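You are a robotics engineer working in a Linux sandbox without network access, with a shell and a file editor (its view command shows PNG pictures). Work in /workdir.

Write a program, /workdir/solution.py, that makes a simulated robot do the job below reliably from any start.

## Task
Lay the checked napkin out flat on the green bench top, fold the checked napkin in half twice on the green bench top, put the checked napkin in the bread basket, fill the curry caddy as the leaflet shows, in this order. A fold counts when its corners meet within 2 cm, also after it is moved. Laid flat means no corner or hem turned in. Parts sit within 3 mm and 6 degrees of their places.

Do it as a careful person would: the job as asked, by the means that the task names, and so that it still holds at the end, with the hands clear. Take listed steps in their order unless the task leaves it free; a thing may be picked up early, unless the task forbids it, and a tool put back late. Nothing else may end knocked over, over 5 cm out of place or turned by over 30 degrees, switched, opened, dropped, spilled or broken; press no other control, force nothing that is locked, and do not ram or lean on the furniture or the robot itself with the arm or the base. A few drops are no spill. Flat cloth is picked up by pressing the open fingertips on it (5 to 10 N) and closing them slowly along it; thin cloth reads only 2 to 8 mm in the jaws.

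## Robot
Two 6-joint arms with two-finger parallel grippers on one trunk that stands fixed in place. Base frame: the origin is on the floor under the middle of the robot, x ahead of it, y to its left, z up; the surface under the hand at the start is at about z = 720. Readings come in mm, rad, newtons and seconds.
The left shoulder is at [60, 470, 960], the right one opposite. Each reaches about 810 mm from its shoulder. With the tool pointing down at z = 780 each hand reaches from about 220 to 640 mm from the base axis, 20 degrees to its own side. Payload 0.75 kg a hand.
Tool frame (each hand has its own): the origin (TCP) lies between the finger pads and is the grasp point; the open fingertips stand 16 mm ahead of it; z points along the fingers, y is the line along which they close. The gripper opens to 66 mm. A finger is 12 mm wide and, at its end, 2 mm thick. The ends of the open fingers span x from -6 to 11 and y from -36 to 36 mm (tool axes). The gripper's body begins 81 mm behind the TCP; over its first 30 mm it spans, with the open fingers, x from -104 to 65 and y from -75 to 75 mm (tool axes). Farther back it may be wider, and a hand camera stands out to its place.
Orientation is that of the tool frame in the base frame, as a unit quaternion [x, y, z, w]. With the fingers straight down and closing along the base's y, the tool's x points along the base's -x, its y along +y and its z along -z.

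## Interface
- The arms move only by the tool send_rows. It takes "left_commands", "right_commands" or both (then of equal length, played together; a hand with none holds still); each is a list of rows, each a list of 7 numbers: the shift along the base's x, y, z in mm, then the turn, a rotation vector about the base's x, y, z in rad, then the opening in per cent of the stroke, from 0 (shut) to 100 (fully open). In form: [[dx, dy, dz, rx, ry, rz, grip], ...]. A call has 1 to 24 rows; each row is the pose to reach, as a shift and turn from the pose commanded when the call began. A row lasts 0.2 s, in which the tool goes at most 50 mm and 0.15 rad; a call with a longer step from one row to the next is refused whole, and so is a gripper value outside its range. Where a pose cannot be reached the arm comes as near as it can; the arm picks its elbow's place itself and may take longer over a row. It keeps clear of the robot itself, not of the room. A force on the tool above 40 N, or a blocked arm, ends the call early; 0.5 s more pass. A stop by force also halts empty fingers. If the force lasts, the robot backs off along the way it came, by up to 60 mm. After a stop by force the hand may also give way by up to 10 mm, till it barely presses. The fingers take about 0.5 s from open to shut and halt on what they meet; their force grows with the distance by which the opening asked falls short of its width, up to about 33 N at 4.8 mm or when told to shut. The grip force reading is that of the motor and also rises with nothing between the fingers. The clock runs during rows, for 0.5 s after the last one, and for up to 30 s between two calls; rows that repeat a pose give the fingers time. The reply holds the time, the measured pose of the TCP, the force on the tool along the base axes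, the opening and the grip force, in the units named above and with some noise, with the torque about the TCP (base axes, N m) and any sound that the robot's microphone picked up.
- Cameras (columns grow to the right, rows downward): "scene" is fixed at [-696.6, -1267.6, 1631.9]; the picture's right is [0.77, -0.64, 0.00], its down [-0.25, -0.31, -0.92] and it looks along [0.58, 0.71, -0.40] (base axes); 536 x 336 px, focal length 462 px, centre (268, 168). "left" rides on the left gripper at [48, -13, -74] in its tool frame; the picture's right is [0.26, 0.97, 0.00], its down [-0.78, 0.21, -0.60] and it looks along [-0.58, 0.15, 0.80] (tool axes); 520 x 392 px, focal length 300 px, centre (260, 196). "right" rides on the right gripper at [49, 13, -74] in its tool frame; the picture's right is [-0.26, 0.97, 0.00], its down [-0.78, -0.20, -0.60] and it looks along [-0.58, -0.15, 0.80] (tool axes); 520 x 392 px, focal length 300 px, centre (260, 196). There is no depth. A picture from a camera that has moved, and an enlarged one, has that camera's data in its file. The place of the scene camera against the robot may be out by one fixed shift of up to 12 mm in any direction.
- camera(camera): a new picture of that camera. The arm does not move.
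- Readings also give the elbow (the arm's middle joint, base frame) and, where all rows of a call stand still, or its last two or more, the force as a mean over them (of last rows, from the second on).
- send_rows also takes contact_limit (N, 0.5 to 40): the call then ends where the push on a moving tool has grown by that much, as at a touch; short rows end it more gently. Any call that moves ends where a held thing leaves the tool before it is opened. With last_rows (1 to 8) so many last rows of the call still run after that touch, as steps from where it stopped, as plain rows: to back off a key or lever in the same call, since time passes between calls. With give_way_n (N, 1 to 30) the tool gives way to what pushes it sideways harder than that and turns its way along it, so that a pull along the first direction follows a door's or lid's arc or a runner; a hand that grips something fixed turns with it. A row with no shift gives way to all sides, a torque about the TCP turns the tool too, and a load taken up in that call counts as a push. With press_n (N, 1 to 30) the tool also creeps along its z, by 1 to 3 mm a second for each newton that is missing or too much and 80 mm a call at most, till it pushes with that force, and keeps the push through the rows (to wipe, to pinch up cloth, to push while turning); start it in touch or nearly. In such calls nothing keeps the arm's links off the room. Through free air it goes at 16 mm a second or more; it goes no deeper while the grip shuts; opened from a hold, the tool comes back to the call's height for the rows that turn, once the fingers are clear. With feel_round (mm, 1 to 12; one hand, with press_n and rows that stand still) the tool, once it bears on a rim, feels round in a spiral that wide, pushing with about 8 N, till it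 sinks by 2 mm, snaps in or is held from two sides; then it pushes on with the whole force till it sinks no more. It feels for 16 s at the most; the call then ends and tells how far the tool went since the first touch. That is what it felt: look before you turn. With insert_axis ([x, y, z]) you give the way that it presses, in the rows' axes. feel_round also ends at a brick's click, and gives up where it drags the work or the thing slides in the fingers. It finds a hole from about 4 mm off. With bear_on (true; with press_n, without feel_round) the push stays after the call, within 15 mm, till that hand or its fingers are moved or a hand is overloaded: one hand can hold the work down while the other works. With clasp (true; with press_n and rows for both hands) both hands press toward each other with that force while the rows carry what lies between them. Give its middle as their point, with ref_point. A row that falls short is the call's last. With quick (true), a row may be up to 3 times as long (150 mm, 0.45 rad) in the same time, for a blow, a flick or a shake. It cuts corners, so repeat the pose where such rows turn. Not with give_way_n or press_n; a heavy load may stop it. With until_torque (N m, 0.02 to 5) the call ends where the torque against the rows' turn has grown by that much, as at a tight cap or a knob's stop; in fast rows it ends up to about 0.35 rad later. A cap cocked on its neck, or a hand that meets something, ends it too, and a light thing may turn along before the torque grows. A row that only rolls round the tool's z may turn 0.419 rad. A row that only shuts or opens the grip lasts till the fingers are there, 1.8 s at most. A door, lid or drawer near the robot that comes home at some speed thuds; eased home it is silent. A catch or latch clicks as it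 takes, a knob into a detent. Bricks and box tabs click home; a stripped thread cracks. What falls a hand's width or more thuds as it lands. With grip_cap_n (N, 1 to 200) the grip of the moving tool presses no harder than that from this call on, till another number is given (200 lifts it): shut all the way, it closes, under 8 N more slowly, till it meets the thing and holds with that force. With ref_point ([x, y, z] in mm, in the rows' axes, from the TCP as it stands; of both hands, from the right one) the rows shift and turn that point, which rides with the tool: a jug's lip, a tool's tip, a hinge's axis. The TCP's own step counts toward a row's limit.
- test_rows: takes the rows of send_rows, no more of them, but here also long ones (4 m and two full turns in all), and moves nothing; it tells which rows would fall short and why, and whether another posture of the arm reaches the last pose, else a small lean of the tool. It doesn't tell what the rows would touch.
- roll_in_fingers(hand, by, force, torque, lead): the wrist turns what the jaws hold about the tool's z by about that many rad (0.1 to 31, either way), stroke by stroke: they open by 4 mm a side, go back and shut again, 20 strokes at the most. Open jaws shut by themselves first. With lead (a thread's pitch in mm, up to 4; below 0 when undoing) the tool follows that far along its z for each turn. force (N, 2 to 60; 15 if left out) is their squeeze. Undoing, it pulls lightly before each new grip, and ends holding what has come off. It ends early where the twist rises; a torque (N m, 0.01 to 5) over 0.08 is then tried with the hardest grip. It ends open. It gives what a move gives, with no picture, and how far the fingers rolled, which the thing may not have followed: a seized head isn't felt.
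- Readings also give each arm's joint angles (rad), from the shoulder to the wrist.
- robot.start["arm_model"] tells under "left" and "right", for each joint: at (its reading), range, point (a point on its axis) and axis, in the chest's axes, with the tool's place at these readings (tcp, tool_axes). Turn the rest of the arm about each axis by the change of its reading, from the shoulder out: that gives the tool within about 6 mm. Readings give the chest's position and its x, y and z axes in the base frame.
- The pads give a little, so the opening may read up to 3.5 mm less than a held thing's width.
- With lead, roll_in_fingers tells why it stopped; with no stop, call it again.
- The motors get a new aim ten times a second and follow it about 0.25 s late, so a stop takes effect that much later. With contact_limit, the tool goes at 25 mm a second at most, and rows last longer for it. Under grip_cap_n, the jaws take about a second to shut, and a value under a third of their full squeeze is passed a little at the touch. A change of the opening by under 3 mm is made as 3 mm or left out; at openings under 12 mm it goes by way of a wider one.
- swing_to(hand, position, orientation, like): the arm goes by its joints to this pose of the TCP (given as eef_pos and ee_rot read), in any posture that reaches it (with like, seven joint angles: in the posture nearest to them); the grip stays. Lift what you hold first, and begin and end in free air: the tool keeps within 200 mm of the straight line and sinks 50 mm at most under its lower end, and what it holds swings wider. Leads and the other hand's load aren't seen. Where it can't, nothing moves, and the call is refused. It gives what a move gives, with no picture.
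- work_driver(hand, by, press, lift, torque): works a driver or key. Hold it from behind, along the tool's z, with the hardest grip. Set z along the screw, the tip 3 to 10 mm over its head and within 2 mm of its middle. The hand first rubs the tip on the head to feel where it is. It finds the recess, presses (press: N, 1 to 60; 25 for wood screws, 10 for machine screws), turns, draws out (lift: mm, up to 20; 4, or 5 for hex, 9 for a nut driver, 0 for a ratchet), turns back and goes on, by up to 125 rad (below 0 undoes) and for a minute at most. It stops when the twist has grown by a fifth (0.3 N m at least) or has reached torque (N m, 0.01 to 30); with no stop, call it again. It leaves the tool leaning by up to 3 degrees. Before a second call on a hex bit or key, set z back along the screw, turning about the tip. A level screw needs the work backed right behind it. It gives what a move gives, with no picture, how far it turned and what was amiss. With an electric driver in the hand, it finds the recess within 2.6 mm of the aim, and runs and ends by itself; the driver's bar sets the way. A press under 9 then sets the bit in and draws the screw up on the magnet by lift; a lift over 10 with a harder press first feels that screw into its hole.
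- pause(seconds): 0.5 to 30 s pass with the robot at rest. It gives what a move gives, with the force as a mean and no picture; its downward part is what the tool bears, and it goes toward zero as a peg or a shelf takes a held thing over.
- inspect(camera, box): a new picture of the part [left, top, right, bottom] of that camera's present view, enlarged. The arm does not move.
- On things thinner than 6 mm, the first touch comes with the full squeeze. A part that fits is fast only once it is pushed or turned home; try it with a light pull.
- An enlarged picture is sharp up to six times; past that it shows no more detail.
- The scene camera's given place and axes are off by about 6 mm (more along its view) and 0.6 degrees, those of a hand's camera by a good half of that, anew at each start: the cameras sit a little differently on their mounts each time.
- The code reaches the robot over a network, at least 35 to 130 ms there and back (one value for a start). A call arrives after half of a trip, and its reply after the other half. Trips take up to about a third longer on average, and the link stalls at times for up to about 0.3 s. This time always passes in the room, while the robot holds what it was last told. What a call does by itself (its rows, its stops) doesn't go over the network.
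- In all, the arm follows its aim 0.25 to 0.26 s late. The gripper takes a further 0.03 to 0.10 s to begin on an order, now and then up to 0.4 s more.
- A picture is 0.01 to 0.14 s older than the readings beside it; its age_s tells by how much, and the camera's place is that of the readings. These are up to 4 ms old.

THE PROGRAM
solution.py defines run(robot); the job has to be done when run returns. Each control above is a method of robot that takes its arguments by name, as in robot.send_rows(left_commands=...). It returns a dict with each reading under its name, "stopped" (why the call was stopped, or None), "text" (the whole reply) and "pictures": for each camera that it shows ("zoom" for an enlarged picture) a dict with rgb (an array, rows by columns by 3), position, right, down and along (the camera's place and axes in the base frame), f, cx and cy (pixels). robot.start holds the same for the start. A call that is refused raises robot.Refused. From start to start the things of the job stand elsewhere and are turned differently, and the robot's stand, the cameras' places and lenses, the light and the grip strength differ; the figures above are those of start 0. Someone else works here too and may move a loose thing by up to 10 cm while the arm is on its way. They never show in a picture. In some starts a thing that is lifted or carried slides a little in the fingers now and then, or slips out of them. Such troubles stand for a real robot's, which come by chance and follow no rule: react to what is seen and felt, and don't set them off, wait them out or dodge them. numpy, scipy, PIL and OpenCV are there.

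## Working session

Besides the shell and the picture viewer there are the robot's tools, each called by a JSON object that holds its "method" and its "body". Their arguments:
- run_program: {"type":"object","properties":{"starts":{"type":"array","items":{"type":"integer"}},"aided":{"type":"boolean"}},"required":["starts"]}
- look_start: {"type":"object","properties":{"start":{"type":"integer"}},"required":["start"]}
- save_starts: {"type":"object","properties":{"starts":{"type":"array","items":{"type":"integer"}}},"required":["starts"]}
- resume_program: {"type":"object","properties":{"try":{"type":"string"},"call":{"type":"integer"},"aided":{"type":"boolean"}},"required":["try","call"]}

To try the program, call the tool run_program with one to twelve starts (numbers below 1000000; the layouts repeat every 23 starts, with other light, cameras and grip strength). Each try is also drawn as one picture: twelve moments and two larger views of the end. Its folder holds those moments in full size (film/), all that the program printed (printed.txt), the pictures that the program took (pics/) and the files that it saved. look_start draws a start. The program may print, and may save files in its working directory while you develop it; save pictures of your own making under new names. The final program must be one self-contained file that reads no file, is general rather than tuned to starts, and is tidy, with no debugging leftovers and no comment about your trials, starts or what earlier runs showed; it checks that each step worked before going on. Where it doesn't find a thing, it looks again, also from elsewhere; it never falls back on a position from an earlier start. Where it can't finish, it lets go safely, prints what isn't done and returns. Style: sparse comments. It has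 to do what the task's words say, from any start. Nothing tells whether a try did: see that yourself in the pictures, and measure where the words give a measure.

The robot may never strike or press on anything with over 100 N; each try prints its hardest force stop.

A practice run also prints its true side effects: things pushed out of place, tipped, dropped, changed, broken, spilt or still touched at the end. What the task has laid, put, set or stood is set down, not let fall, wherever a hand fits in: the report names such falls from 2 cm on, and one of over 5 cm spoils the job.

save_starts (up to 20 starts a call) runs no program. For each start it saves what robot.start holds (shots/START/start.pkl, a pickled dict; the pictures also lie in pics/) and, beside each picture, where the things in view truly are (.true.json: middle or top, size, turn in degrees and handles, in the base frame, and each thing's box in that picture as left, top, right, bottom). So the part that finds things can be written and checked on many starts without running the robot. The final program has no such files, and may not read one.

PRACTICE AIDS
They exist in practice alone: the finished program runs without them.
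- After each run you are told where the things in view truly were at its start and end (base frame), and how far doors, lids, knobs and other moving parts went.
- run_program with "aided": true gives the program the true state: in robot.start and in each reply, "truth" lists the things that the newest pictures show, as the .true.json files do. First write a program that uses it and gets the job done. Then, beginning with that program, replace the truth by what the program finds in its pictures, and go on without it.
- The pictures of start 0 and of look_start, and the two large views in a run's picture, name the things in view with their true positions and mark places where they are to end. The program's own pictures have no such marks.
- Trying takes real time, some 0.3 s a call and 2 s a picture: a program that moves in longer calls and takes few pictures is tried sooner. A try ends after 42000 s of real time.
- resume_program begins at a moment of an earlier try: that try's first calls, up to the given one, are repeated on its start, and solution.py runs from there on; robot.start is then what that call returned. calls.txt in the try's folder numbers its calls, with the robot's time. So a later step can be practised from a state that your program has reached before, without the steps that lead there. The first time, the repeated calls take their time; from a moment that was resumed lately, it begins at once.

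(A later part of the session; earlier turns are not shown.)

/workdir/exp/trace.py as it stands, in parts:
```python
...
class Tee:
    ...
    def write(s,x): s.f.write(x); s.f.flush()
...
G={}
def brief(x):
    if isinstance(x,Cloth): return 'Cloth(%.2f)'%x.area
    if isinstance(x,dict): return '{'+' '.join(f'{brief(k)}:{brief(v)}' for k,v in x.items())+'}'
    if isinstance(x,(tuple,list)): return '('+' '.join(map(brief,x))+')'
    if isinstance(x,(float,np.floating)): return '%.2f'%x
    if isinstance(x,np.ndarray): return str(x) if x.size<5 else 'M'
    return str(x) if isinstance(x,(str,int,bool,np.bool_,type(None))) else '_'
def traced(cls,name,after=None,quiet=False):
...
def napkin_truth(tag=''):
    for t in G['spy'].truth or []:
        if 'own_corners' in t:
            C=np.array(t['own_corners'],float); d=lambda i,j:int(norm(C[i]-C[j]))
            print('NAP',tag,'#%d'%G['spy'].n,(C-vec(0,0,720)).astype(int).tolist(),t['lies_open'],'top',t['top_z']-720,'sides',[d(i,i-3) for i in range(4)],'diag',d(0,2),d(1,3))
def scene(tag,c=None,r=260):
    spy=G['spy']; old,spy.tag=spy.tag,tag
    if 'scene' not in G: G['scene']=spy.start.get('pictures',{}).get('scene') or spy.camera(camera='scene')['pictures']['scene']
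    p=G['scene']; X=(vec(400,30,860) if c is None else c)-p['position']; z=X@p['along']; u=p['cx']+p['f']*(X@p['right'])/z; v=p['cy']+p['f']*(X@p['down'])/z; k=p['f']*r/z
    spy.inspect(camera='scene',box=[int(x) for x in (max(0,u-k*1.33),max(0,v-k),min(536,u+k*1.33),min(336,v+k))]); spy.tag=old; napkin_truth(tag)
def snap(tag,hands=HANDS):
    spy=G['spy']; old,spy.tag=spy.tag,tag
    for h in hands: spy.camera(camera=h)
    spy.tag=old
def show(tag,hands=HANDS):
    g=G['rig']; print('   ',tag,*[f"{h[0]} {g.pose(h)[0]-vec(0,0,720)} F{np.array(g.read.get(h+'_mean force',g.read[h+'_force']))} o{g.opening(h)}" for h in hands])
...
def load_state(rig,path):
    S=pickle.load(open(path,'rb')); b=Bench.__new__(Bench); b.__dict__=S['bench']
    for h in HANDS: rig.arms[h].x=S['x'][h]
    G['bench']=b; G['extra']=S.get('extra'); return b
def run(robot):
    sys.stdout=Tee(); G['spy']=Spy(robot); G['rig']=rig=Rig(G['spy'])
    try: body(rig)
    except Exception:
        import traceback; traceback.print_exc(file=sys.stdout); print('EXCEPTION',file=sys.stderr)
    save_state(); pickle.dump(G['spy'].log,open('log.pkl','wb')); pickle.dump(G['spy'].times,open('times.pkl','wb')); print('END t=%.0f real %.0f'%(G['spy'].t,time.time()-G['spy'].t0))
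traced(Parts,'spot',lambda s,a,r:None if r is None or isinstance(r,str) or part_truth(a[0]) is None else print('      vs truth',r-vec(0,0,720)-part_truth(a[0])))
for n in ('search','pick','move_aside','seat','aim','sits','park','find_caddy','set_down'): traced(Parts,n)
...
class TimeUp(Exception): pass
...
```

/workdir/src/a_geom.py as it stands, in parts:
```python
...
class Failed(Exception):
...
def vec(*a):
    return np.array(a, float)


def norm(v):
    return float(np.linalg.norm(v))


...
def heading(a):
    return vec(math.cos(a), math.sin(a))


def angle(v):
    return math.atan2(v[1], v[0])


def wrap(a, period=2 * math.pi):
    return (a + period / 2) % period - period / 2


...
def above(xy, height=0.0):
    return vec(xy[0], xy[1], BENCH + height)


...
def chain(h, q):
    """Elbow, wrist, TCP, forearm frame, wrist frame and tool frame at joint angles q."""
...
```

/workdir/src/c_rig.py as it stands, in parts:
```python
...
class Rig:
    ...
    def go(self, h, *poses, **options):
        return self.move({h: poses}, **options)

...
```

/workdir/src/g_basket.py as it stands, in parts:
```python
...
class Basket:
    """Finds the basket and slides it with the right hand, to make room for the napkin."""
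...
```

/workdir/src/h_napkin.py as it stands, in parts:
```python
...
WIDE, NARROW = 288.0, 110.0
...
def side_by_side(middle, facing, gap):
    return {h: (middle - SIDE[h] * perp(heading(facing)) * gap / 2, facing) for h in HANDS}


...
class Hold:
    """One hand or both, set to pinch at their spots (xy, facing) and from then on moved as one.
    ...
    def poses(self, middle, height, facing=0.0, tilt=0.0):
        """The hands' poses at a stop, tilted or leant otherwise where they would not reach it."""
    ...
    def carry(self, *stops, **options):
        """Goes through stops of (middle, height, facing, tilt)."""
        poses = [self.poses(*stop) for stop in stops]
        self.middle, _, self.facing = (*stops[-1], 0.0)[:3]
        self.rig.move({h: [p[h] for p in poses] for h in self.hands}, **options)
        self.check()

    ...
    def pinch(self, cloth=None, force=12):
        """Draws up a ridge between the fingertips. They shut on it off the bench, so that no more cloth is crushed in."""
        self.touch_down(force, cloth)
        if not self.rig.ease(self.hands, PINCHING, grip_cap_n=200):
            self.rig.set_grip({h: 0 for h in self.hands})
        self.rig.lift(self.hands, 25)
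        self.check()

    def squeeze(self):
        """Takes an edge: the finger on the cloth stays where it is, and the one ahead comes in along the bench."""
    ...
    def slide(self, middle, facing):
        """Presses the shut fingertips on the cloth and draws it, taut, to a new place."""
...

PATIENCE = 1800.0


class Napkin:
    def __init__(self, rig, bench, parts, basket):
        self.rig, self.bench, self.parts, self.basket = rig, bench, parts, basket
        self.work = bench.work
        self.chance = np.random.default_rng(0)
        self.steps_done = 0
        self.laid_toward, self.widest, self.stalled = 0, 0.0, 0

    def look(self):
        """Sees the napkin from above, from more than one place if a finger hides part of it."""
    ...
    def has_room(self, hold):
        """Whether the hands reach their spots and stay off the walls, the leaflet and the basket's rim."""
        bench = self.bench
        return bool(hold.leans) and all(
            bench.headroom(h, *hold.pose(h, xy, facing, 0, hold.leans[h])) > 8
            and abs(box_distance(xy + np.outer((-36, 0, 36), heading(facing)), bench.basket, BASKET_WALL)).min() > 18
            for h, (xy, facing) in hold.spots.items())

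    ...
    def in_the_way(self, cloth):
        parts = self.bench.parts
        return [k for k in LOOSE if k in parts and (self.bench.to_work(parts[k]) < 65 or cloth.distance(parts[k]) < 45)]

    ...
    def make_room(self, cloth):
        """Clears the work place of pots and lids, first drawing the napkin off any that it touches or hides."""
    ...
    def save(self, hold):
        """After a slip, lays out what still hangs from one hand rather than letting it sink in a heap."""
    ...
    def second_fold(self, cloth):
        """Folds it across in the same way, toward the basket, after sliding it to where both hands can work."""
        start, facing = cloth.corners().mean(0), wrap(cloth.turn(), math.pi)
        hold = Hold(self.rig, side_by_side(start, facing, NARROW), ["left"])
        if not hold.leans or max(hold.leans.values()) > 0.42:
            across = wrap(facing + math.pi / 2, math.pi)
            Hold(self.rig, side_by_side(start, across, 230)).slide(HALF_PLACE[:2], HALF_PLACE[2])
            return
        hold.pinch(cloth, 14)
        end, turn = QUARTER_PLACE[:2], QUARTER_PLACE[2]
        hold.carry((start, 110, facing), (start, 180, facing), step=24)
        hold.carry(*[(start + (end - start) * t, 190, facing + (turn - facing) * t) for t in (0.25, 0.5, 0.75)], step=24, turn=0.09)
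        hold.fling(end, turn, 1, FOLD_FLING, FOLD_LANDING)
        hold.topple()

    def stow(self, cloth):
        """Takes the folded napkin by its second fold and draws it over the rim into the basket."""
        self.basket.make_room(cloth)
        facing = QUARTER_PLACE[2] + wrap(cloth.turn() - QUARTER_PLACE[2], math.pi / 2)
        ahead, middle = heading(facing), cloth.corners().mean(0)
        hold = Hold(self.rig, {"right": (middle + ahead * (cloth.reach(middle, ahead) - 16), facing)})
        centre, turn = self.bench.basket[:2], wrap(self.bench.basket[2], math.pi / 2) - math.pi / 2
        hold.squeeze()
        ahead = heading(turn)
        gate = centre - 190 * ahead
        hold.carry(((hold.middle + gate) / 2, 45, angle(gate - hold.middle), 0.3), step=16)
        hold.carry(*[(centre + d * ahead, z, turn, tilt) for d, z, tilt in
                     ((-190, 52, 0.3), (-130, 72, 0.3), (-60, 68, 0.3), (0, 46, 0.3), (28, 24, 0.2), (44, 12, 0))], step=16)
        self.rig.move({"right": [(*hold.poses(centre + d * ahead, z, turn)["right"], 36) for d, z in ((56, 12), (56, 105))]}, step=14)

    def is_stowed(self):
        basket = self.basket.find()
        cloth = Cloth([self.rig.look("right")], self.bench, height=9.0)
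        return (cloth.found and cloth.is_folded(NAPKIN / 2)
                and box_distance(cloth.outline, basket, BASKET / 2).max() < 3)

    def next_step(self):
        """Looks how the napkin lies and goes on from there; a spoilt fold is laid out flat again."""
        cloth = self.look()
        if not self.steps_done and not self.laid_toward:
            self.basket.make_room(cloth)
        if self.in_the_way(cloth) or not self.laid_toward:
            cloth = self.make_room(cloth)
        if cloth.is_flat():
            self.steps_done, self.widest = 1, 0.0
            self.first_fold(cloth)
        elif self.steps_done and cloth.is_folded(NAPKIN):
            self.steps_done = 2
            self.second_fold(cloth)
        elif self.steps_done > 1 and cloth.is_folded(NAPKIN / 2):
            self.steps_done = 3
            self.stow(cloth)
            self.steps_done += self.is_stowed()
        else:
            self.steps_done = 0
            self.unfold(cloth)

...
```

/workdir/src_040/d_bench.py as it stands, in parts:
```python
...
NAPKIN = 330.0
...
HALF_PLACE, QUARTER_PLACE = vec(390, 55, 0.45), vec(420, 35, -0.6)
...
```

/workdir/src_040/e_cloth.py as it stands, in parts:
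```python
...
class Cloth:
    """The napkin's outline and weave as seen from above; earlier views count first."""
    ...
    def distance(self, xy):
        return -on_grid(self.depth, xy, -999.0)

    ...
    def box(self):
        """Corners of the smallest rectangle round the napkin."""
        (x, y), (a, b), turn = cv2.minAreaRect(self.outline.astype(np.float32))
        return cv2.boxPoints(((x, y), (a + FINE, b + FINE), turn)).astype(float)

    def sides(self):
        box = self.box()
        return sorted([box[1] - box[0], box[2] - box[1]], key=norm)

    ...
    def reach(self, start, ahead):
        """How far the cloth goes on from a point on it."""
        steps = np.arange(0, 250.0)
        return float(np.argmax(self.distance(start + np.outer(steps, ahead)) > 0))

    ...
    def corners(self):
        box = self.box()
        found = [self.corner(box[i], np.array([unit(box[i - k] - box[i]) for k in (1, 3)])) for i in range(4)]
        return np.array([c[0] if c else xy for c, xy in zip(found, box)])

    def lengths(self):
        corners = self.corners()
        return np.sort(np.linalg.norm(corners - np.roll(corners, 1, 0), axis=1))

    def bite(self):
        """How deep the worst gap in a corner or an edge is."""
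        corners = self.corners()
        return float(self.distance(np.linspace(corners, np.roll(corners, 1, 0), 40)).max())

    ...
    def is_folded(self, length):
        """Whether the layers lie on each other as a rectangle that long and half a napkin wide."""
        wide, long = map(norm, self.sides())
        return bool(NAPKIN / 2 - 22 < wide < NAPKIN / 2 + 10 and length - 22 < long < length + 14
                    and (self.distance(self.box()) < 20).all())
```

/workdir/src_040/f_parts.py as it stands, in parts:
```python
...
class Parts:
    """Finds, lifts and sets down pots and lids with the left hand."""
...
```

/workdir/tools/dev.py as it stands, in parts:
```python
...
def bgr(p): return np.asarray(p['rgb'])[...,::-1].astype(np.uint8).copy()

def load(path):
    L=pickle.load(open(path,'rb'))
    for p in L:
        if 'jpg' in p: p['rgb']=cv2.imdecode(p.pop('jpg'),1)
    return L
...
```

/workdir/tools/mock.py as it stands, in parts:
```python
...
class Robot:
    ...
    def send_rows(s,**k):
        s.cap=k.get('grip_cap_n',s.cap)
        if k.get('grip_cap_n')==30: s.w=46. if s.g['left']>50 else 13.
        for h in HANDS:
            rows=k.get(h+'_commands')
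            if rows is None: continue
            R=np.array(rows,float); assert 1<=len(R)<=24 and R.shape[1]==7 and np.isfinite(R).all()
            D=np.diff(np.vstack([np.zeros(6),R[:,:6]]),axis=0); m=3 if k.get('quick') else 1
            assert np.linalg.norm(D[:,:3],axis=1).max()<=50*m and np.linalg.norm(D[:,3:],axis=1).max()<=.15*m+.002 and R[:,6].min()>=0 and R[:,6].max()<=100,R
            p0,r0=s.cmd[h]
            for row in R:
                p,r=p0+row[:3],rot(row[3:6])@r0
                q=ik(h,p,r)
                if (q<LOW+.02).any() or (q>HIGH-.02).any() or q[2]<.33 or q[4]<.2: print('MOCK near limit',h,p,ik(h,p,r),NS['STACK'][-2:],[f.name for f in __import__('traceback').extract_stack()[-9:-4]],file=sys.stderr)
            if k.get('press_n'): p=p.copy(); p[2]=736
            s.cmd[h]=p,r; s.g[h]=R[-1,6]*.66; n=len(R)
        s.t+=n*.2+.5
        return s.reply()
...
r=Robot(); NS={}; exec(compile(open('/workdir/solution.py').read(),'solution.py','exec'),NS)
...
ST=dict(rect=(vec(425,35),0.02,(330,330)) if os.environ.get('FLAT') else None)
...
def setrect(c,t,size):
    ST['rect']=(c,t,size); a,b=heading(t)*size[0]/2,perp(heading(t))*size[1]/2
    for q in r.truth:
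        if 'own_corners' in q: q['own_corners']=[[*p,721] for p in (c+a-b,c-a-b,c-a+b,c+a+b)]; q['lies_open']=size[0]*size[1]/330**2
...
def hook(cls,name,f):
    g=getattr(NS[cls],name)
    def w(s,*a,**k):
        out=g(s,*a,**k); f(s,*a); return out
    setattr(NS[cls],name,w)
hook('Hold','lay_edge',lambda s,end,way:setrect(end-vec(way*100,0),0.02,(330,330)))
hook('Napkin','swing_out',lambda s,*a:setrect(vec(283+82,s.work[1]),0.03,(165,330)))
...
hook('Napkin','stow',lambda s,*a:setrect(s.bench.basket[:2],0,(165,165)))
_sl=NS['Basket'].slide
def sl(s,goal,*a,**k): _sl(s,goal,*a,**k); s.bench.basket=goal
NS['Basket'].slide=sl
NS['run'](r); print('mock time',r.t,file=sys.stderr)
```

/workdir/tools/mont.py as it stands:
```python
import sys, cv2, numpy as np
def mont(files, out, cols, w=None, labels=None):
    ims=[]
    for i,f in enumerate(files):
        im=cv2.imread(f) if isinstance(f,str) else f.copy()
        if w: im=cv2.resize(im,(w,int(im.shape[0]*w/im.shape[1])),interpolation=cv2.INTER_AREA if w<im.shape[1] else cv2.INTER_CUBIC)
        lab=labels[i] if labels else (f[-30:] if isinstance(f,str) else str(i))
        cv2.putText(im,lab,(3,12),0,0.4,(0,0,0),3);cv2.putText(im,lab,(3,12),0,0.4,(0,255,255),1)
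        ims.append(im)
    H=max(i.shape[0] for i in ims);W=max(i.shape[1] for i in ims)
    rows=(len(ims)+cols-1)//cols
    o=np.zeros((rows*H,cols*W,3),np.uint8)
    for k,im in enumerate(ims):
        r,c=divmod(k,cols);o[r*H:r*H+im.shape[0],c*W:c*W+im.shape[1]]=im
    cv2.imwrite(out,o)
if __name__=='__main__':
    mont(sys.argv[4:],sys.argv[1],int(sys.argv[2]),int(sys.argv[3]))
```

```bash
cd /workdir; python3 - <<'E'
p='/workdir/src/h_napkin.py'; s=open(p).read()
old=s[s.index('    def stow(self, cloth):'):s.index('    def is_stowed(self):')]
new='''    def stow(self, cloth):
        """Takes the folded napkin by its second fold and draws it over the rim into the basket."""
        self.basket.make_room(cloth)
        centre, turn = self.bench.basket[:2], wrap(self.bench.basket[2], math.pi / 2) - math.pi / 2
        facing = self.fold_facing + wrap(cloth.turn() - self.fold_facing, math.pi / 2)
        middle, ahead = cloth.corners().mean(0), heading(turn)
        hold = Hold(self.rig, {"right": (middle + heading(facing) * (cloth.reach(middle, heading(facing)) - 16), facing)})
        if not self.has_room(hold):
            raise Failed("the folded napkin cannot be taken up")
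        hold.squeeze()
        stops = [(centre + d * ahead, z, turn, tilt) for d, z, tilt in STOWING if d > min((hold.middle - centre) @ ahead, 0)]
        if len(stops) == len(STOWING):
            self.fold_facing = (facing + turn) / 2
            hold.carry(((hold.middle + stops[0][0]) / 2, 45, angle(stops[0][0] - hold.middle), 0.3), step=16)
        self.fold_facing = turn
        hold.carry(*stops, step=16)
        self.rig.go("right", *[(*hold.poses(centre + 56 * ahead, z, turn)["right"], 36) for z in (12, 105)], step=14)

'''
s=s.replace(old,new)
s=s.replace('''PATIENCE = 1800.0
''','''PATIENCE = 1800.0
# a stop each: how far the hand is past the basket's middle, its height and its tilt
STOWING = ((-190, 52, 0.3), (-130, 72, 0.3), (-60, 68, 0.3), (0, 46, 0.3), (28, 24, 0.2), (44, 12, 0))
''')
s=s.replace('''        self.laid_toward, self.widest, self.stalled = 0, 0.0, 0
''','''        self.laid_toward, self.widest, self.stalled = 0, 0.0, 0
        self.fold_facing = QUARTER_PLACE[2]
''')
s=s.replace('''        start, facing = cloth.corners().mean(0), wrap(cloth.turn(), math.pi)
        hold = Hold(self.rig, side_by_side(start, facing, NARROW), ["left"])
        if not hold.leans or max(hold.leans.values()) > 0.42:
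            across = wrap(facing + math.pi / 2, math.pi)
            Hold(self.rig, side_by_side(start, across, 230)).slide(HALF_PLACE[:2], HALF_PLACE[2])
            return
        hold.pinch(cloth, 14)
        end, turn = QUARTER_PLACE[:2], QUARTER_PLACE[2]
''','''        start, across = cloth.corners().mean(0), wrap(cloth.turn() + math.pi / 2, math.pi)
        facing = across - math.pi / 2
        hold = Hold(self.rig, side_by_side(start, facing, NARROW), ["left"])
        if not hold.leans or max(hold.leans.values()) > 0.42:
            Hold(self.rig, side_by_side(start, across, 230)).slide(HALF_PLACE[:2], HALF_PLACE[2])
            return
        hold.pinch(cloth, 14)
        end, turn = QUARTER_PLACE[:2], QUARTER_PLACE[2]
        self.fold_facing = turn
''')
open(p,'w').write(s)

p='/workdir/src/e_cloth.py'; s=open(p).read()
s=s[:s.index("        return bool(NAPKIN / 2 - 22 < wide")]+'''        return bool(NAPKIN / 2 - 22 < wide < NAPKIN / 2 + 22 and length - 22 < long < length + 26
                    and (self.distance(self.box()) < 24).all())
'''
open(p,'w').write(s)

p='/workdir/exp/trace.py'; s=open(p).read()
s=s[:s.index("traced(Parts,'spot'")]+'''class TimeUp(BaseException): pass
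def true3():
    return np.array([t['own_corners'] for t in G['spy'].T.values() if 'own_corners' in t][0],float)
def aided(): return any('own_corners' in t for t in G['spy'].T.values())
def spread_of():
    if not aided(): return None
    C=true3(); return sorted(int(norm(C[i]-C[j])) for i in range(4) for j in range(i))
def pairs(tag):
    if not aided(): return
    C=true3(); i=min(((0,1),(2,3)),((0,3),(1,2)),key=lambda q:sum(norm(C[a]-C[b]) for a,b in q))
    print('PAIRS',tag,*[f'{(C[a]-vec(0,0,720)).astype(int)} d{(C[b]-C[a]).astype(int)} {norm(C[a]-C[b]):.0f} |' for a,b in i],'D',spread_of())
for n in ('search','pick','move_aside','seat','aim','sits','park','find_caddy','set_down'): traced(Parts,n)
for n in ('find','slide'): traced(Basket,n)
traced(Napkin,'look',lambda s,a,r:(napkin_truth('look'),None if isinstance(r,str) else print('     seen',r.corners().round().astype(int).tolist(),'box',np.linalg.norm(r.sides(),axis=1),'lengths',r.lengths(),'bite %.1f'%r.bite(),'D',spread_of())))
for n in ('pull','make_room','lay','first_fold','second_fold','stow','drop','save','end_hold','is_stowed'): traced(Napkin,n)
traced(Napkin,'unfold',lambda s,a,r:print('     widest %.2f stalled %d'%(s.widest,s.stalled)),quiet=True)
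def up(s,a,r): print('     spots',brief(s.spots),'leans',brief(s.leans),'floor',brief(s.floor)); show('up',s.hands); snap('up',s.hands); napkin_truth('up')
traced(Hold,'pinch',up,quiet=True); traced(Hold,'squeeze',up,quiet=True)
traced(Hold,'stretch',lambda s,a,r:(print('     gap %.0f'%s.gap),scene('hang')),quiet=True)
traced(Rig,'press',lambda s,a,r:(show('touch',a[0]),print('     M',*[G['rig'].read[h+'_moment'] for h in a[0]])),quiet=True)
traced(Cloth,'weave_shift')
traced(Hold,'fling',lambda s,a,r:(show('landed',s.hands),snap('landed',s.hands[-1:]),napkin_truth('landed'),pairs('landed') if len(a[3])<7 else 0),quiet=True)
traced(Hold,'topple',lambda s,a,r:(scene('toppled',vec(420,20,750),190),pairs('toppled')),quiet=True)
traced(Hold,'slide',lambda s,a,r:(print('     leans',brief(s.leans)),show('slid')))
traced(Hold,'iron',quiet=True)
MOCK='mock' in os.getcwd()
'''
s=s.replace("    except Exception:\n        import traceback","    except BaseException:\n        import traceback")
open(p,'w').write(s)

p='/workdir/tools/mock.py'; s=open(p).read()
a=s.index("hook('Hold','lay_edge'"); b=s.index("_sl=NS['Basket'].slide")
s=s[:a]+'''hook('Hold','iron',lambda s,way:setrect(s.middle-vec(way*100,0),0.02,(330,330)))
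hook('Hold','topple',lambda s:setrect(s.middle-61*heading(s.facing),s.facing+.01,(165,165 if s.turned else 330)))
hook('Hold','slide',lambda s,*a:setrect(HALF_PLACE[:2],HALF_PLACE[2],(165,330)))
hook('Napkin','stow',lambda s,*a:setrect(s.bench.basket[:2],0,(165,165)))
_fi=NS['Basket'].find
def fi(s):
    keep=s.bench.basket if ST.get('slid') else None; out=_fi(s)
    if keep is not None: s.bench.basket=out=keep
    return out
NS['Basket'].find=fi
'''+s[b:]
s=s.replace("_sl(s,goal,*a,**k); s.bench.basket=goal","_sl(s,goal,*a,**k); s.bench.basket=goal; ST['slid']=1")
s=s.replace("NS['STACK'][-2:],","")
open(p,'w').write(s)
E
cat > exp/t15.py <<'E'
def body(rig):
    spy=G['spy']
    bench=load_state(rig,'/workdir/runs/031_start8/state.pkl')
    parts=Parts(rig,bench); basket=Basket(rig,bench); nap=Napkin(rig,bench,parts,basket); nap.laid_toward=1
    if MOCK: bench.basket=vec(391,-310,0)
    _flat=Cloth.is_flat
    Cloth.is_flat=lambda s: s.area>.93
    for k in range(5):
        print('STEP',k,spy.n)
        try: nap.next_step()
        except Slipped as e: print('SLIPPED'); nap.save(*e.args)
        if nap.steps_done in (0,4): break
    napkin_truth('end'); pairs('end'); scene('end',above(bench.basket[:2],20),170)
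E
./build.sh t15; FLAT=1 python3 tools/mock.py 8; cut -c1-200 /tmp/mock_start8/log.txt | grep -v "^NAP\|^PAIRS\|  M " | head -80
```

```text
1919 solution.py
STEP 0 0
 look #0-3 t=2 () -> Cloth(0.99)
     seen [[256, 197], [262, -134], [594, -128], [588, 204]] box [332. 332.] lengths [331.3 332.  332.  332. ] bite 18.6 D [314, 317, 321, 328, 441, 463]
    touch r [455.9 -43.4  -2.6] F[0 0 0] o60.0
     spots {right:([468. -40.] 0.00)} leans {right:0.10} floor {right:-5.29}
    up r [465.2 -33.5  57.2] F[0 0 0] o2.0
   drop #11-13 t=15 () -> None
  pull #3-13 t=15 (Cloth(0.99) [468.5 -40. ]) -> None
  look #13-17 t=18 () -> Cloth(0.99)
     seen [[256, 197], [262, -134], [594, -128], [588, 204]] box [332. 332.] lengths [331.3 332.  332.  332. ] bite 18.6 D [314, 317, 321, 328, 441, 463]
    touch r [455.7 -43.2  -2.6] F[0 0 0] o60.0
     spots {right:([468. -40.] 0.00)} leans {right:0.10} floor {right:-5.30}
    up r [465.  -33.3  57.2] F[0 0 0] o2.0
   drop #25-27 t=31 () -> None
  pull #17-27 t=31 (Cloth(0.99) [468.6 -40. ]) -> None
  look #27-31 t=34 () -> Cloth(0.99)
     seen [[256, 197], [262, -134], [594, -128], [588, 204]] box [332. 332.] lengths [331.3 332.  332.  332. ] bite 18.6 D [314, 317, 321, 328, 441, 463]
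    search #33-35 t=39 ((pot red)) -> None
   pick #31-45 t=46 ((pot red)) -> (0 [  4.7  -0.  -21.4])
    set_down #46-51 t=52 ((pot red) [412.4 342.4 740.6] M) -> True
   park #45-51 t=52 ((pot red) 0 [  4.7  -0.  -21.4]) -> True
  move_aside #31-51 t=52 ((pot red)) -> None
   pick #51-62 t=61 ((lid yellow)) -> (0 [-3.2 -0.   4.7])
    set_down #63-68 t=69 ((lid yellow) [393.2 429.6 733.2] M) -> True
   park #62-68 t=69 ((lid yellow) 0 [-3.2 -0.   4.7]) -> True
  move_aside #51-68 t=69 ((lid yellow)) -> None
  look #68-71 t=72 () -> Cloth(0.99)
     seen [[256, 197], [262, -134], [594, -128], [588, 204]] box [332. 332.] lengths [331.3 332.  332.  332. ] bite 18.6 D [314, 317, 321, 328, 441, 463]
    search #74-78 t=79 ((pot yellow)) -> None
   pick #71-86 t=86 ((pot yellow)) -> (0 [ -0.1   0.  -23.1])
    set_down #87-92 t=92 ((pot yellow) [407.9 500.  738.9] M) -> True
   park #86-92 t=92 ((pot yellow) 0 [ -0.1   0.  -23.1]) -> True
  move_aside #71-92 t=92 ((pot yellow)) -> None
   pick #92-103 t=100 ((pot red)) -> (0 [ -3.4  -0.  -24.3])
    set_down #104-109 t=106 ((pot red) [404.8 345.2 737.7] M) -> True
   park #103-109 t=106 ((pot red) 0 [ -3.4  -0.  -24.3]) -> True
  move_aside #92-109 t=106 ((pot red)) -> None
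   pick #109-120 t=115 ((lid yellow)) -> (0 [-5.2 -0.   4.1])
    set_down #121-126 t=123 ((lid yellow) [474.8 393.  732.6] M) -> True
   park #120-126 t=123 ((lid yellow) 0 [-5.2 -0.   4.1]) -> True
  move_aside #109-126 t=123 ((lid yellow)) -> None
  look #126-129 t=125 () -> Cloth(0.99)
     seen [[256, 197], [262, -134], [594, -128], [588, 204]] box [332. 332.] lengths [331.3 332.  332.  332. ] bite 18.6 D [314, 317, 321, 328, 441, 463]
    search #131-133 t=130 ((pot red)) -> None
   pick #129-143 t=137 ((pot red)) -> (0 [  4.7  -0.  -21.4])
    set_down #144-149 t=144 ((pot red) [412.4 342.4 740.6] M) -> True
   park #143-149 t=144 ((pot red) 0 [  4.7  -0.  -21.4]) -> True
  move_aside #129-149 t=144 ((pot red)) -> None
   pick #149-160 t=152 ((lid yellow)) -> (0 [-3.2 -0.   4.7])
    set_down #161-166 t=160 ((lid yellow) [393.2 429.6 733.2] M) -> True
   park #160-166 t=160 ((lid yellow) 0 [-3.2 -0.   4.7]) -> True
  move_aside #149-166 t=160 ((lid yellow)) -> None
  look #166-169 t=163 () -> Cloth(0.99)
     seen [[256, 197], [262, -134], [594, -128], [588, 204]] box [332. 332.] lengths [331.3 332.  332.  332. ] bite 18.6 D [314, 317, 321, 328, 441, 463]
 make_room #3-169 t=163 (Cloth(0.99)) -> Cloth(0.99)
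   weave_shift #173-173 t=168 (_ [422.1 178.8] 0.02) -> [6.5 3.5]
   weave_shift #174-174 t=168 (_ [ 427.9 -109.2] 0.02) -> [-1.9 -5.6]
    touch l [416.5 185.1   2.7] F[0 0 0] o60.0 r [ 416.1 -116.9   -2.2] F[0 0 0] o60.0
     spots {left:([422.1 178.8] 0.02) right:([ 427.9 -109.2] 0.02)} leans {left:-0.00 right:-0.00} floor {left:0.67 right:-4.20}
    up l [424.9 178.2  53.1] F[0 0 0] o2.0 r [ 424.8 -108.5   51.1] F[0 0 0] o2.0
     gap 297
    landed l [496.4 169.   10.3] F[0 0 0] o2.0 r [ 495.3 -127.6    5.4] F[0 0 0] o2.0
 first_fold #169-193 t=185 (Cloth(0.99)) -> None
STEP 1 193
 look #193-197 t=189 () -> Cloth(0.50)
     seen [[354, 185], [357, -146], [524, -145], [521, 186]] box [167.  331.6] lengths [166.6 166.6 330.8 330.8] bite 4.8 D [164, 165, 330, 330, 368, 368]
    search #199-201 t=193 ((pot yellow)) -> None
    search #203-207 t=197 ((pot yellow)) -> None
   pick #197-215 t=203 ((pot yellow)) -> (0 [ -0.1   0.  -23.1])
    set_down #216-221 t=209 ((pot yellow) [407.9 500.  738.9] M) -> True
   park #215-221 t=209 ((pot yellow) 0 [ -0.1   0.  -23.1]) -> True
  move_aside #197-221 t=209 ((pot yellow)) -> None
   pick #221-232 t=218 ((pot red)) -> (0 [ -3.4  -0.  -24.3])
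    set_down #233-238 t=224 ((pot red) [404.8 345.2 737.7] M) -> True
   park #232-238 t=224 ((pot red) 0 [ -3.4  -0.  -24.3]) -> True
  move_aside #221-238 t=224 ((pot red)) -> None
   pick #238-249 t=232 ((lid yellow)) -> (0 [-3.3 -0.   4.1])
    set_down #250-255 t=239 ((lid yellow) [476.8 392.6 732.6] M) -> True
   park #249-255 t=239 ((lid yellow) 0 [-3.3 -0.   4.1]) -> True
  move_aside #238-255 t=239 ((lid yellow)) -> Nonemock time 868.6000000000021
```

```bash
cd /workdir; python3 - <<'E'
p='/workdir/src/h_napkin.py'; s=open(p).read()
s=s.replace('''        if not self.steps_done and not self.laid_toward:
            self.basket.make_room(cloth)
        if self.in_the_way(cloth) or not self.laid_toward:
            cloth = self.make_room(cloth)
''','''        if not self.steps_done and (not self.laid_toward or self.in_the_way(cloth)):
            self.basket.make_room(cloth)
            cloth = self.make_room(cloth)
''')
open(p,'w').write(s)
p='/workdir/tools/mock.py'; s=open(p).read()
s=s.replace("NS['run'](r);","""_mr=NS['Napkin'].make_room; _iw=NS['Napkin'].in_the_way
def mr(s,c):
    c=_mr(s,c); ST['room']=1; return c
NS['Napkin'].make_room=mr
NS['Napkin'].in_the_way=lambda s,c:[] if ST['rect'] or ST.get('room') else _iw(s,c)
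NS['run'](r);""")
open(p,'w').write(s)
E
./build.sh t15; FLAT=1 python3 tools/mock.py 8; cut -c1-200 /tmp/mock_start8/log.txt | grep -v "^NAP\|^PAIRS\|  M " | head -80
```

```text
1918 solution.py
STEP 0 0
 look #0-3 t=2 () -> Cloth(0.99)
     seen [[256, 197], [262, -134], [594, -128], [588, 204]] box [332. 332.] lengths [331.3 332.  332.  332. ] bite 18.6 D [314, 317, 321, 328, 441, 463]
   weave_shift #7-7 t=7 (_ [422.1 178.8] 0.02) -> [6.5 3.5]
   weave_shift #8-8 t=7 (_ [ 427.9 -109.2] 0.02) -> [-1.9 -5.6]
    touch l [416.5 185.1   2.7] F[0 0 0] o60.0 r [ 416.1 -116.9   -2.2] F[0 0 0] o60.0
     spots {left:([422.1 178.8] 0.02) right:([ 427.9 -109.2] 0.02)} leans {left:-0.00 right:-0.00} floor {left:0.67 right:-4.20}
    up l [424.9 178.2  53.1] F[0 0 0] o2.0 r [ 424.8 -108.5   51.1] F[0 0 0] o2.0
     gap 297
    landed l [496.4 169.   10.3] F[0 0 0] o2.0 r [ 495.3 -127.6    5.4] F[0 0 0] o2.0
 first_fold #3-27 t=25 (Cloth(0.99)) -> None
STEP 1 27
 look #27-31 t=28 () -> Cloth(0.50)
     seen [[354, 185], [357, -146], [524, -145], [521, 186]] box [167.  331.6] lengths [166.6 166.6 330.8 330.8] bite 4.8 D [164, 165, 330, 330, 368, 368]
    touch l [437.6 143.5   3.1] F[0 0 0] o2.0 r [435.4 -99.   -2.3] F[0 0 0] o2.0
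  slide #31-38 t=40 ([390.  55.] 0.45) -> None
     leans {left:0.05 right:-0.00}
    slid l [344.1 163.3 115.8] F[0 0 0] o2.0 r [444.  -48.6 111.9] F[0 0 0] o2.0
 second_fold #31-38 t=40 (Cloth(0.50)) -> None
STEP 2 38
 look #38-43 t=44 () -> Cloth(0.49)
     seen [[243, 168], [387, -131], [537, -58], [393, 241]] box [167. 332.] lengths [166.9 166.9 331.8 332. ] bite 26.3 D [165, 165, 330, 330, 368, 368]
   weave_shift #46-46 t=47 (_ [439.6  78.9] -1.12) -> [-13.6  -9.5]
   weave_shift #47-47 t=47 (_ [340.5  31. ] -1.12) -> [-16.5  -4.1]
    touch l [420.2  81.3   5.1] F[0 0 0] o60.0 r [323.    8.9   0.6] F[0 0 0] o60.0
     spots {left:([439.6  78.9] -1.12) right:([340.5  31. ] -1.12)} leans {left:0.35 right:0.30} floor {left:0.69 right:-3.52}
    up l [428.8  72.2  63.8] F[0 0 0] o2.0 r [330.8  23.9  61.5] F[0 0 0] o2.0
    landed l [449.5  79.   20. ] F[0 0 0] o2.0 r [389.4  -8.9  13.1] F[0 0 0] o2.0
 second_fold #43-64 t=65 (Cloth(0.49)) -> None
STEP 3 64
 look #64-68 t=68 () -> Cloth(0.25)
     seen [[254, 46], [392, -46], [485, 92], [347, 185]] box [166.7 166.7] lengths [166.2 166.2 166.7 166.7] bite 3.6 D [165, 165, 165, 165, 233, 233]
  find #68-70 t=70 () -> [ 388.5 -247.9    0. ]
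   find #76-79 t=79 () -> [ 389.3 -243.5    0. ]
   find #85-88 t=88 () -> [ 389.3 -243.3    0. ]
   find #94-97 t=98 () -> [ 389.3 -243.4    0. ]
   find #103-106 t=107 () -> [ 389.4 -243.3    0. ]
  slide #70-106 t=107 ([ 388.5 -309.9    0. ] Cloth(0.25)) -> EXC
MOCK ignores the basket could not be slid to its place
    touch r [418.6  22.2  -1.2] F[0 0 0] o60.0
     spots {right:([425.5  32.2] -0.59)} leans {right:0.20} floor {right:-4.59}
    up r [402.3  50.9  67.5] F[0 0 0] o2.0
 stow #68-116 t=126 (Cloth(0.25)) -> None
  find #116-118 t=128 () -> [ 388.7 -247.7    0. ]
 is_stowed #116-119 t=128 () -> True
END t=128 real 5mock time 128.00000000000003
```

{"method": "resume_program", "body": {"try": "031_start8", "call": 126, "aided": true}}

```text
start 8: the program ran to its end; ended at 287 s after 88 calls; force stops 0; side effects: none; picture: runs/041_start8/film.png
truly, at the start (base frame, mm): checked napkin middle [462.0, 57.0, 739.0], its own corners [[354.0, 78.0, 721.0], [396.0, -33.0, 725.0], [544.0, -14.0, 721.0], [531.0, 199.0, 721.0]], 28% lying open; green bench top top [590.0, 63.0, 720.0], turned -90.0 degrees; roti basket top [385.0, -232.0, 724.0], turned -89.0 degrees; curry caddy middle [571.0, 323.0, 732.0], turned 23.0 degrees; yellow dhal pot middle [394.0, 492.0, 741.0], turned 61.0 degrees; red curry pot middle [409.0, 266.0, 741.0], turned -93.0 degrees; red pot lid middle [306.0, 451.0, 732.0], turned 118.0 degrees; green chutney pot middle [590.0, 476.0, 741.0], turned -163.0 degrees; green pot lid middle [320.0, 309.0, 732.0], turned 76.0 degrees; bread basket middle [385.0, -232.0, 737.0], turned -89.0 degrees
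truly, at the end (base frame, mm): checked napkin middle [383.0, -286.0, 729.0], its own corners [[300.0, -212.0, 725.0], [309.0, -201.0, 731.0], [303.0, -200.0, 732.0], [301.0, -230.0, 728.0]], 25% lying open; green bench top top [590.0, 63.0, 720.0], turned -90.0 degrees; roti basket top [385.0, -306.0, 724.0], turned -91.0 degrees; curry caddy middle [571.0, 323.0, 732.0], turned 23.0 degrees; yellow dhal pot middle [394.0, 492.0, 741.0], turned 61.0 degrees; yellow pot lid middle [477.0, 385.0, 732.0], turned -75.0 degrees; red curry pot middle [404.0, 343.0, 741.0], turned -83.0 degrees; red pot lid middle [306.0, 451.0, 732.0], turned 118.0 degrees; green chutney pot middle [590.0, 476.0, 741.0], turned -163.0 degrees; green pot lid middle [320.0, 309.0, 732.0], turned 76.0 degrees; bread basket middle [385.0, -306.0, 737.0], turned -91.0 degrees
```

```bash
cd /workdir; cut -c1-250 runs/041_start8/log.txt
```

```text
STEP 0 0
 look #0-6 t=175 () -> Cloth(1.01)
NAP look #6 [[241, -148, 2], [574, -148, 4], [579, 177, 1], [245, 187, 1]] 0.99 top 8.0 sides [333, 325, 334, 335] diag 468 469
     seen [[244, -149], [581, -152], [583, 183], [245, 191]] box [338.2 340.7] lengths [334.2 336.5 338.3 340.3] bite 8.6 D [325, 333, 334, 335, 468, 469]
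   weave_shift #10-10 t=181 (_ [414.6 162.4] -0.01) -> [-0.9  0.1]
   weave_shift #11-11 t=181 (_ [ 412.4 -125.6] -0.01) -> [-1.8 -5.8]
    touch l [415.8 159.6   3.3] F[ 3.7 -2.3 11.2] o59.6 r [ 409.  -129.     1.1] F[ 4.3  4.5 11.9] o59.8
     M [0.08, 0.25, -0.01] [-0.02, 0.33, 0.04]
     spots {left:([414.6 162.4] -0.01) right:([ 412.4 -125.6] -0.01)} leans {left:-0.00 right:-0.00} floor {left:1.34 right:-0.91}
    up l [412.7 161.6  32.3] F[ 3.3 -2.  -2. ] o2.0 r [ 404.7 -132.2   28. ] F[ 1.5  1.6 -2.6] o1.8
NAP up #18 [[256, -144, 1], [543, -152, 4], [554, 180, 1], [267, 190, 1]] 0.87 top 46.0 sides [287, 332, 287, 334] diag 440 439
     gap 297
NAP hang #23 [[400, -143, 38], [410, -144, 40], [410, 190, 39], [405, 190, 41]] 0.08 top 206.0 sides [10, 334, 5, 333] diag 333 334
    landed l [497.5 169.4  11.1] F[-5.6  2.5  2. ] o2.0 r [ 497.9 -128.3    9.3] F[-5.8 -2.8  3.3] o2.0
NAP landed #28 [[342, -143, 3], [350, -145, 1], [344, 189, 1], [344, 191, 2]] 0.48 top 24.0 sides [8, 334, 2, 334] diag 332 336
PAIRS landed [ 342 -143    3] d[ 8 -2 -2] 8 | [344 189   1] d[0 2 1] 2 | D [2, 8, 332, 334, 334, 336]
NAP toppled #31 [[342, -143, 3], [350, -146, 1], [345, 188, 1], [345, 190, 2]] 0.51 top 15.0 sides [8, 334, 2, 333] diag 331 336
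PAIRS toppled [ 342 -143    3] d[ 8 -3 -2] 9 | [345 188   1] d[0 2 1] 2 | D [2, 8, 331, 333, 334, 336]
 first_fold #6-31 t=206 (Cloth(1.01)) -> None
STEP 1 31
 look #31-35 t=210 () -> Cloth(0.52)
NAP look #35 [[342, -143, 3], [350, -146, 1], [345, 188, 1], [345, 190, 2]] 0.51 top 15.0 sides [8, 334, 2, 333] diag 331 336
     seen [[345, -147], [517, -151], [517, 193], [347, 195]] box [172. 346.] lengths [170. 172. 342. 344.] bite 7.1 D [2, 8, 331, 333, 334, 336]
    touch l [435.8 135.1   3.9] F[ 0.8 -0.8 10.4] o0.0 r [437.6 -93.6   1. ] F[-3.8 -1.5  8.8] o0.0
     M [0.02, -0.06, -0.06] [0.03, -0.06, 0.01]
  slide #35-42 t=223 ([390.  55.] 0.45) -> None
     leans {left:0.05 right:-0.00}
    slid l [341.3 165.   97. ] F[-0.1  0.4 -1.9] o0.0 r [448.5 -55.3  86.2] F[ 1.   0.5 -1.5] o0.0
 second_fold #35-42 t=223 (Cloth(0.52)) -> None
STEP 2 42
 look #42-47 t=228 () -> Cloth(0.52)
NAP look #47 [[378, -137, 3], [386, -137, 1], [251, 169, 1], [249, 171, 2]] 0.51 top 15.0 sides [8, 334, 3, 333] diag 331 337
     seen [[249, 174], [383, -142], [542, -79], [407, 239]] box [171.7 347. ] lengths [170.8 171.  342.8 344.8] bite 7.6 D [3, 8, 331, 333, 334, 337]
   weave_shift #50-50 t=232 (_ [445.7  69.6] -1.17) -> [ 0.2 -0.8]
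   weave_shift #51-51 t=232 (_ [344.5  26.5] -1.17) -> [-2.5 -1.7]
    touch l [444.5  68.2   3.6] F[ 0.6 -0.2 10.6] o59.6 r [343.3  26.3   5.6] F[ 1.   3.5 13.1] o59.9
     M [0.23, 0.04, 0.01] [0.17, -0.05, 0.03]
     spots {left:([445.7  69.6] -1.17) right:([344.5  26.5] -1.17)} leans {left:0.25 right:0.40} floor {left:-0.09 right:0.89}
    up l [441.3  69.7  29.3] F[ 0.8 -0.3 -1.9] o2.4 r [343.3  24.   36.1] F[ 2.3  5.1 -3.2] o2.2
NAP up #58 [[366, -117, 2], [374, -117, 1], [251, 142, 1], [253, 145, 2]] 0.44 top 48.0 sides [8, 286, 3, 285] diag 283 288
    landed l [451.   79.3  15.4] F[-2.  -0.4  1.2] o2.7 r [382.4 -10.2  14.7] F[-2.8 -2.1  2.8] o2.1
NAP landed #65 [[253, 35, 2], [246, 58, 1], [241, 53, 1], [243, 54, 2]] 0.25 top 28.0 sides [24, 7, 2, 21] diag 21 5
PAIRS landed [253  35   2] d[-7 23 -1] 24 | [241  53   1] d[2 1 1] 2 | D [2, 5, 7, 21, 21, 24]
NAP toppled #68 [[253, 35, 2], [246, 58, 1], [241, 53, 1], [243, 54, 2]] 0.27 top 26.0 sides [24, 7, 2, 21] diag 21 5
PAIRS toppled [253  35   2] d[-7 23 -1] 24 | [241  53   1] d[2 1 1] 2 | D [2, 5, 7, 21, 21, 24]
 second_fold #47-68 t=257 (Cloth(0.52)) -> None
STEP 3 68
 look #68-72 t=260 () -> Cloth(0.27)
NAP look #72 [[253, 35, 2], [246, 58, 1], [241, 53, 1], [243, 54, 2]] 0.27 top 26.0 sides [24, 7, 2, 21] diag 21 5
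     seen [[238, 49], [383, -49], [482, 94], [339, 194]] box [175.3 177. ] lengths [174.5 175.1 175.3 177. ] bite 14.5 D [2, 5, 7, 21, 21, 24]
  find #72-74 t=263 () -> [ 391.4 -306.1   -0. ]
    touch r [416.9  30.9   3.7] F[ 3.1  5.8 10.3] o59.9
     M [0.3, 0.19, -0.02]
     spots {right:([417.9  32.1] -0.61)} leans {right:0.20} floor {right:0.36}
    up r [390.8  42.   33.8] F[ 0.3  0.3 -1.3] o4.1
NAP up #81 [[244, 50, 2], [236, 78, 1], [230, 73, 1], [249, 56, 3]] 0.23 top 50.0 sides [29, 7, 25, 7] diag 26 25
 stow #72-84 t=284 (Cloth(0.27)) -> None
  find #84-86 t=286 () -> [ 391.3 -306.1   -0. ]
 is_stowed #84-87 t=286 () -> True
NAP end #87 [[300, -212, 5], [309, -201, 11], [303, -200, 12], [301, -230, 8]] 0.25 top 33.0 sides [15, 6, 30, 18] diag 14 30
PAIRS end [ 300 -212    5] d[  1 -18   3] 18 | [ 309 -201   11] d[-6  1  1] 6 | D [6, 14, 15, 18, 30, 30]
NAP end #88 [[300, -212, 5], [309, -201, 11], [303, -200, 12], [301, -230, 8]] 0.25 top 33.0 sides [15, 6, 30, 18] diag 14 30
END t=286 real 1225
```

```bash
cd /workdir
python3 - <<'E'
import sys; sys.path.insert(0,'/workdir/tools')
from dev import *
for p in load('/workdir/runs/041_start8/log.pkl'): print(p['n'],p['cam'],p['tag'],end=' | ')
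E
python3 - <<'E'
import sys; sys.path.insert(0,'/workdir/tools')
from dev import *
L={p['n']:p for p in load('/workdir/runs/041_start8/log.pkl')}
ns=[57,58,65,68,72,81,87,88]
ims=[cv2.resize(np.clip(bgr(L[n])*1.3,0,255).astype(np.uint8),(520,392)) for n in ns if n in L]
mont(ims,'/workdir/view/a.png',4,480,[f"{n} {L[n]['cam']} {L[n]['tag']}" for n in ns if n in L])
E
```

```text
2 left look | 3 left look | 5 left look | 6 left look | 10 left first_fold.pinch | 11 right first_fold.pinch | 17 left up | 18 right up | 22 scene hang | 23 scene hang | 28 right landed | 31 scene toppled | 34 left look | 35 left look | 46 left look | 47 left look | 50 left second_fold.pinch | 51 right second_fold.pinch | 57 left up | 58 right up | 65 right landed | 68 scene toppled | 71 left look | 72 left look | 74 right stow.find | 81 right up | 86 right is_stowed.find | 87 right is_stowed | 88 scene end | 
```

View /workdir/view/a.png

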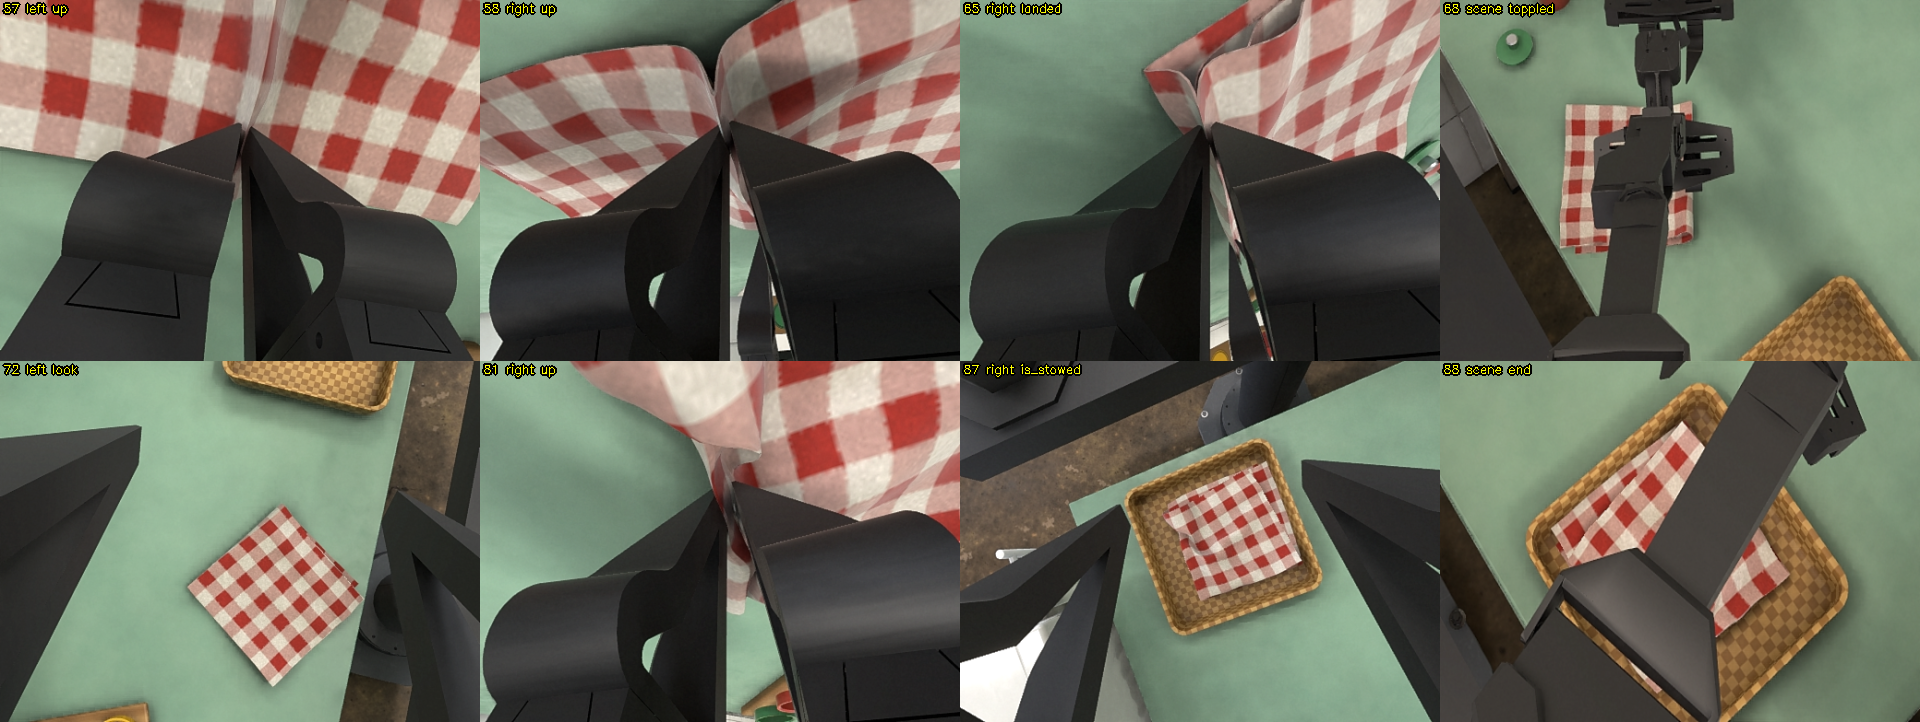

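```bash
cd /workdir; python3 - <<'E'
import sys; sys.path.insert(0,'/workdir/tools')
from dev import *
L={p['n']:p for p in load('/workdir/runs/041_start8/log.pkl')}
def crop(n,x,y,w): 
    im=np.clip(bgr(L[n])*1.4,0,255).astype(np.uint8); return cv2.resize(im[y:y+w*3//4,x:x+w],(600,450),interpolation=cv2.INTER_CUBIC)
print(bgr(L[68]).shape)
ims=[crop(65,150,0,240),crop(58,150,0,240),crop(72,170,130,300),crop(87,160,70,260),crop(28,0,0,520),crop(68,100,100,260)]
mont(ims,'/workdir/view/a.png',3,600,['65','58','72','87','28','68'])
E
```

```text
(336, 536, 3)
```

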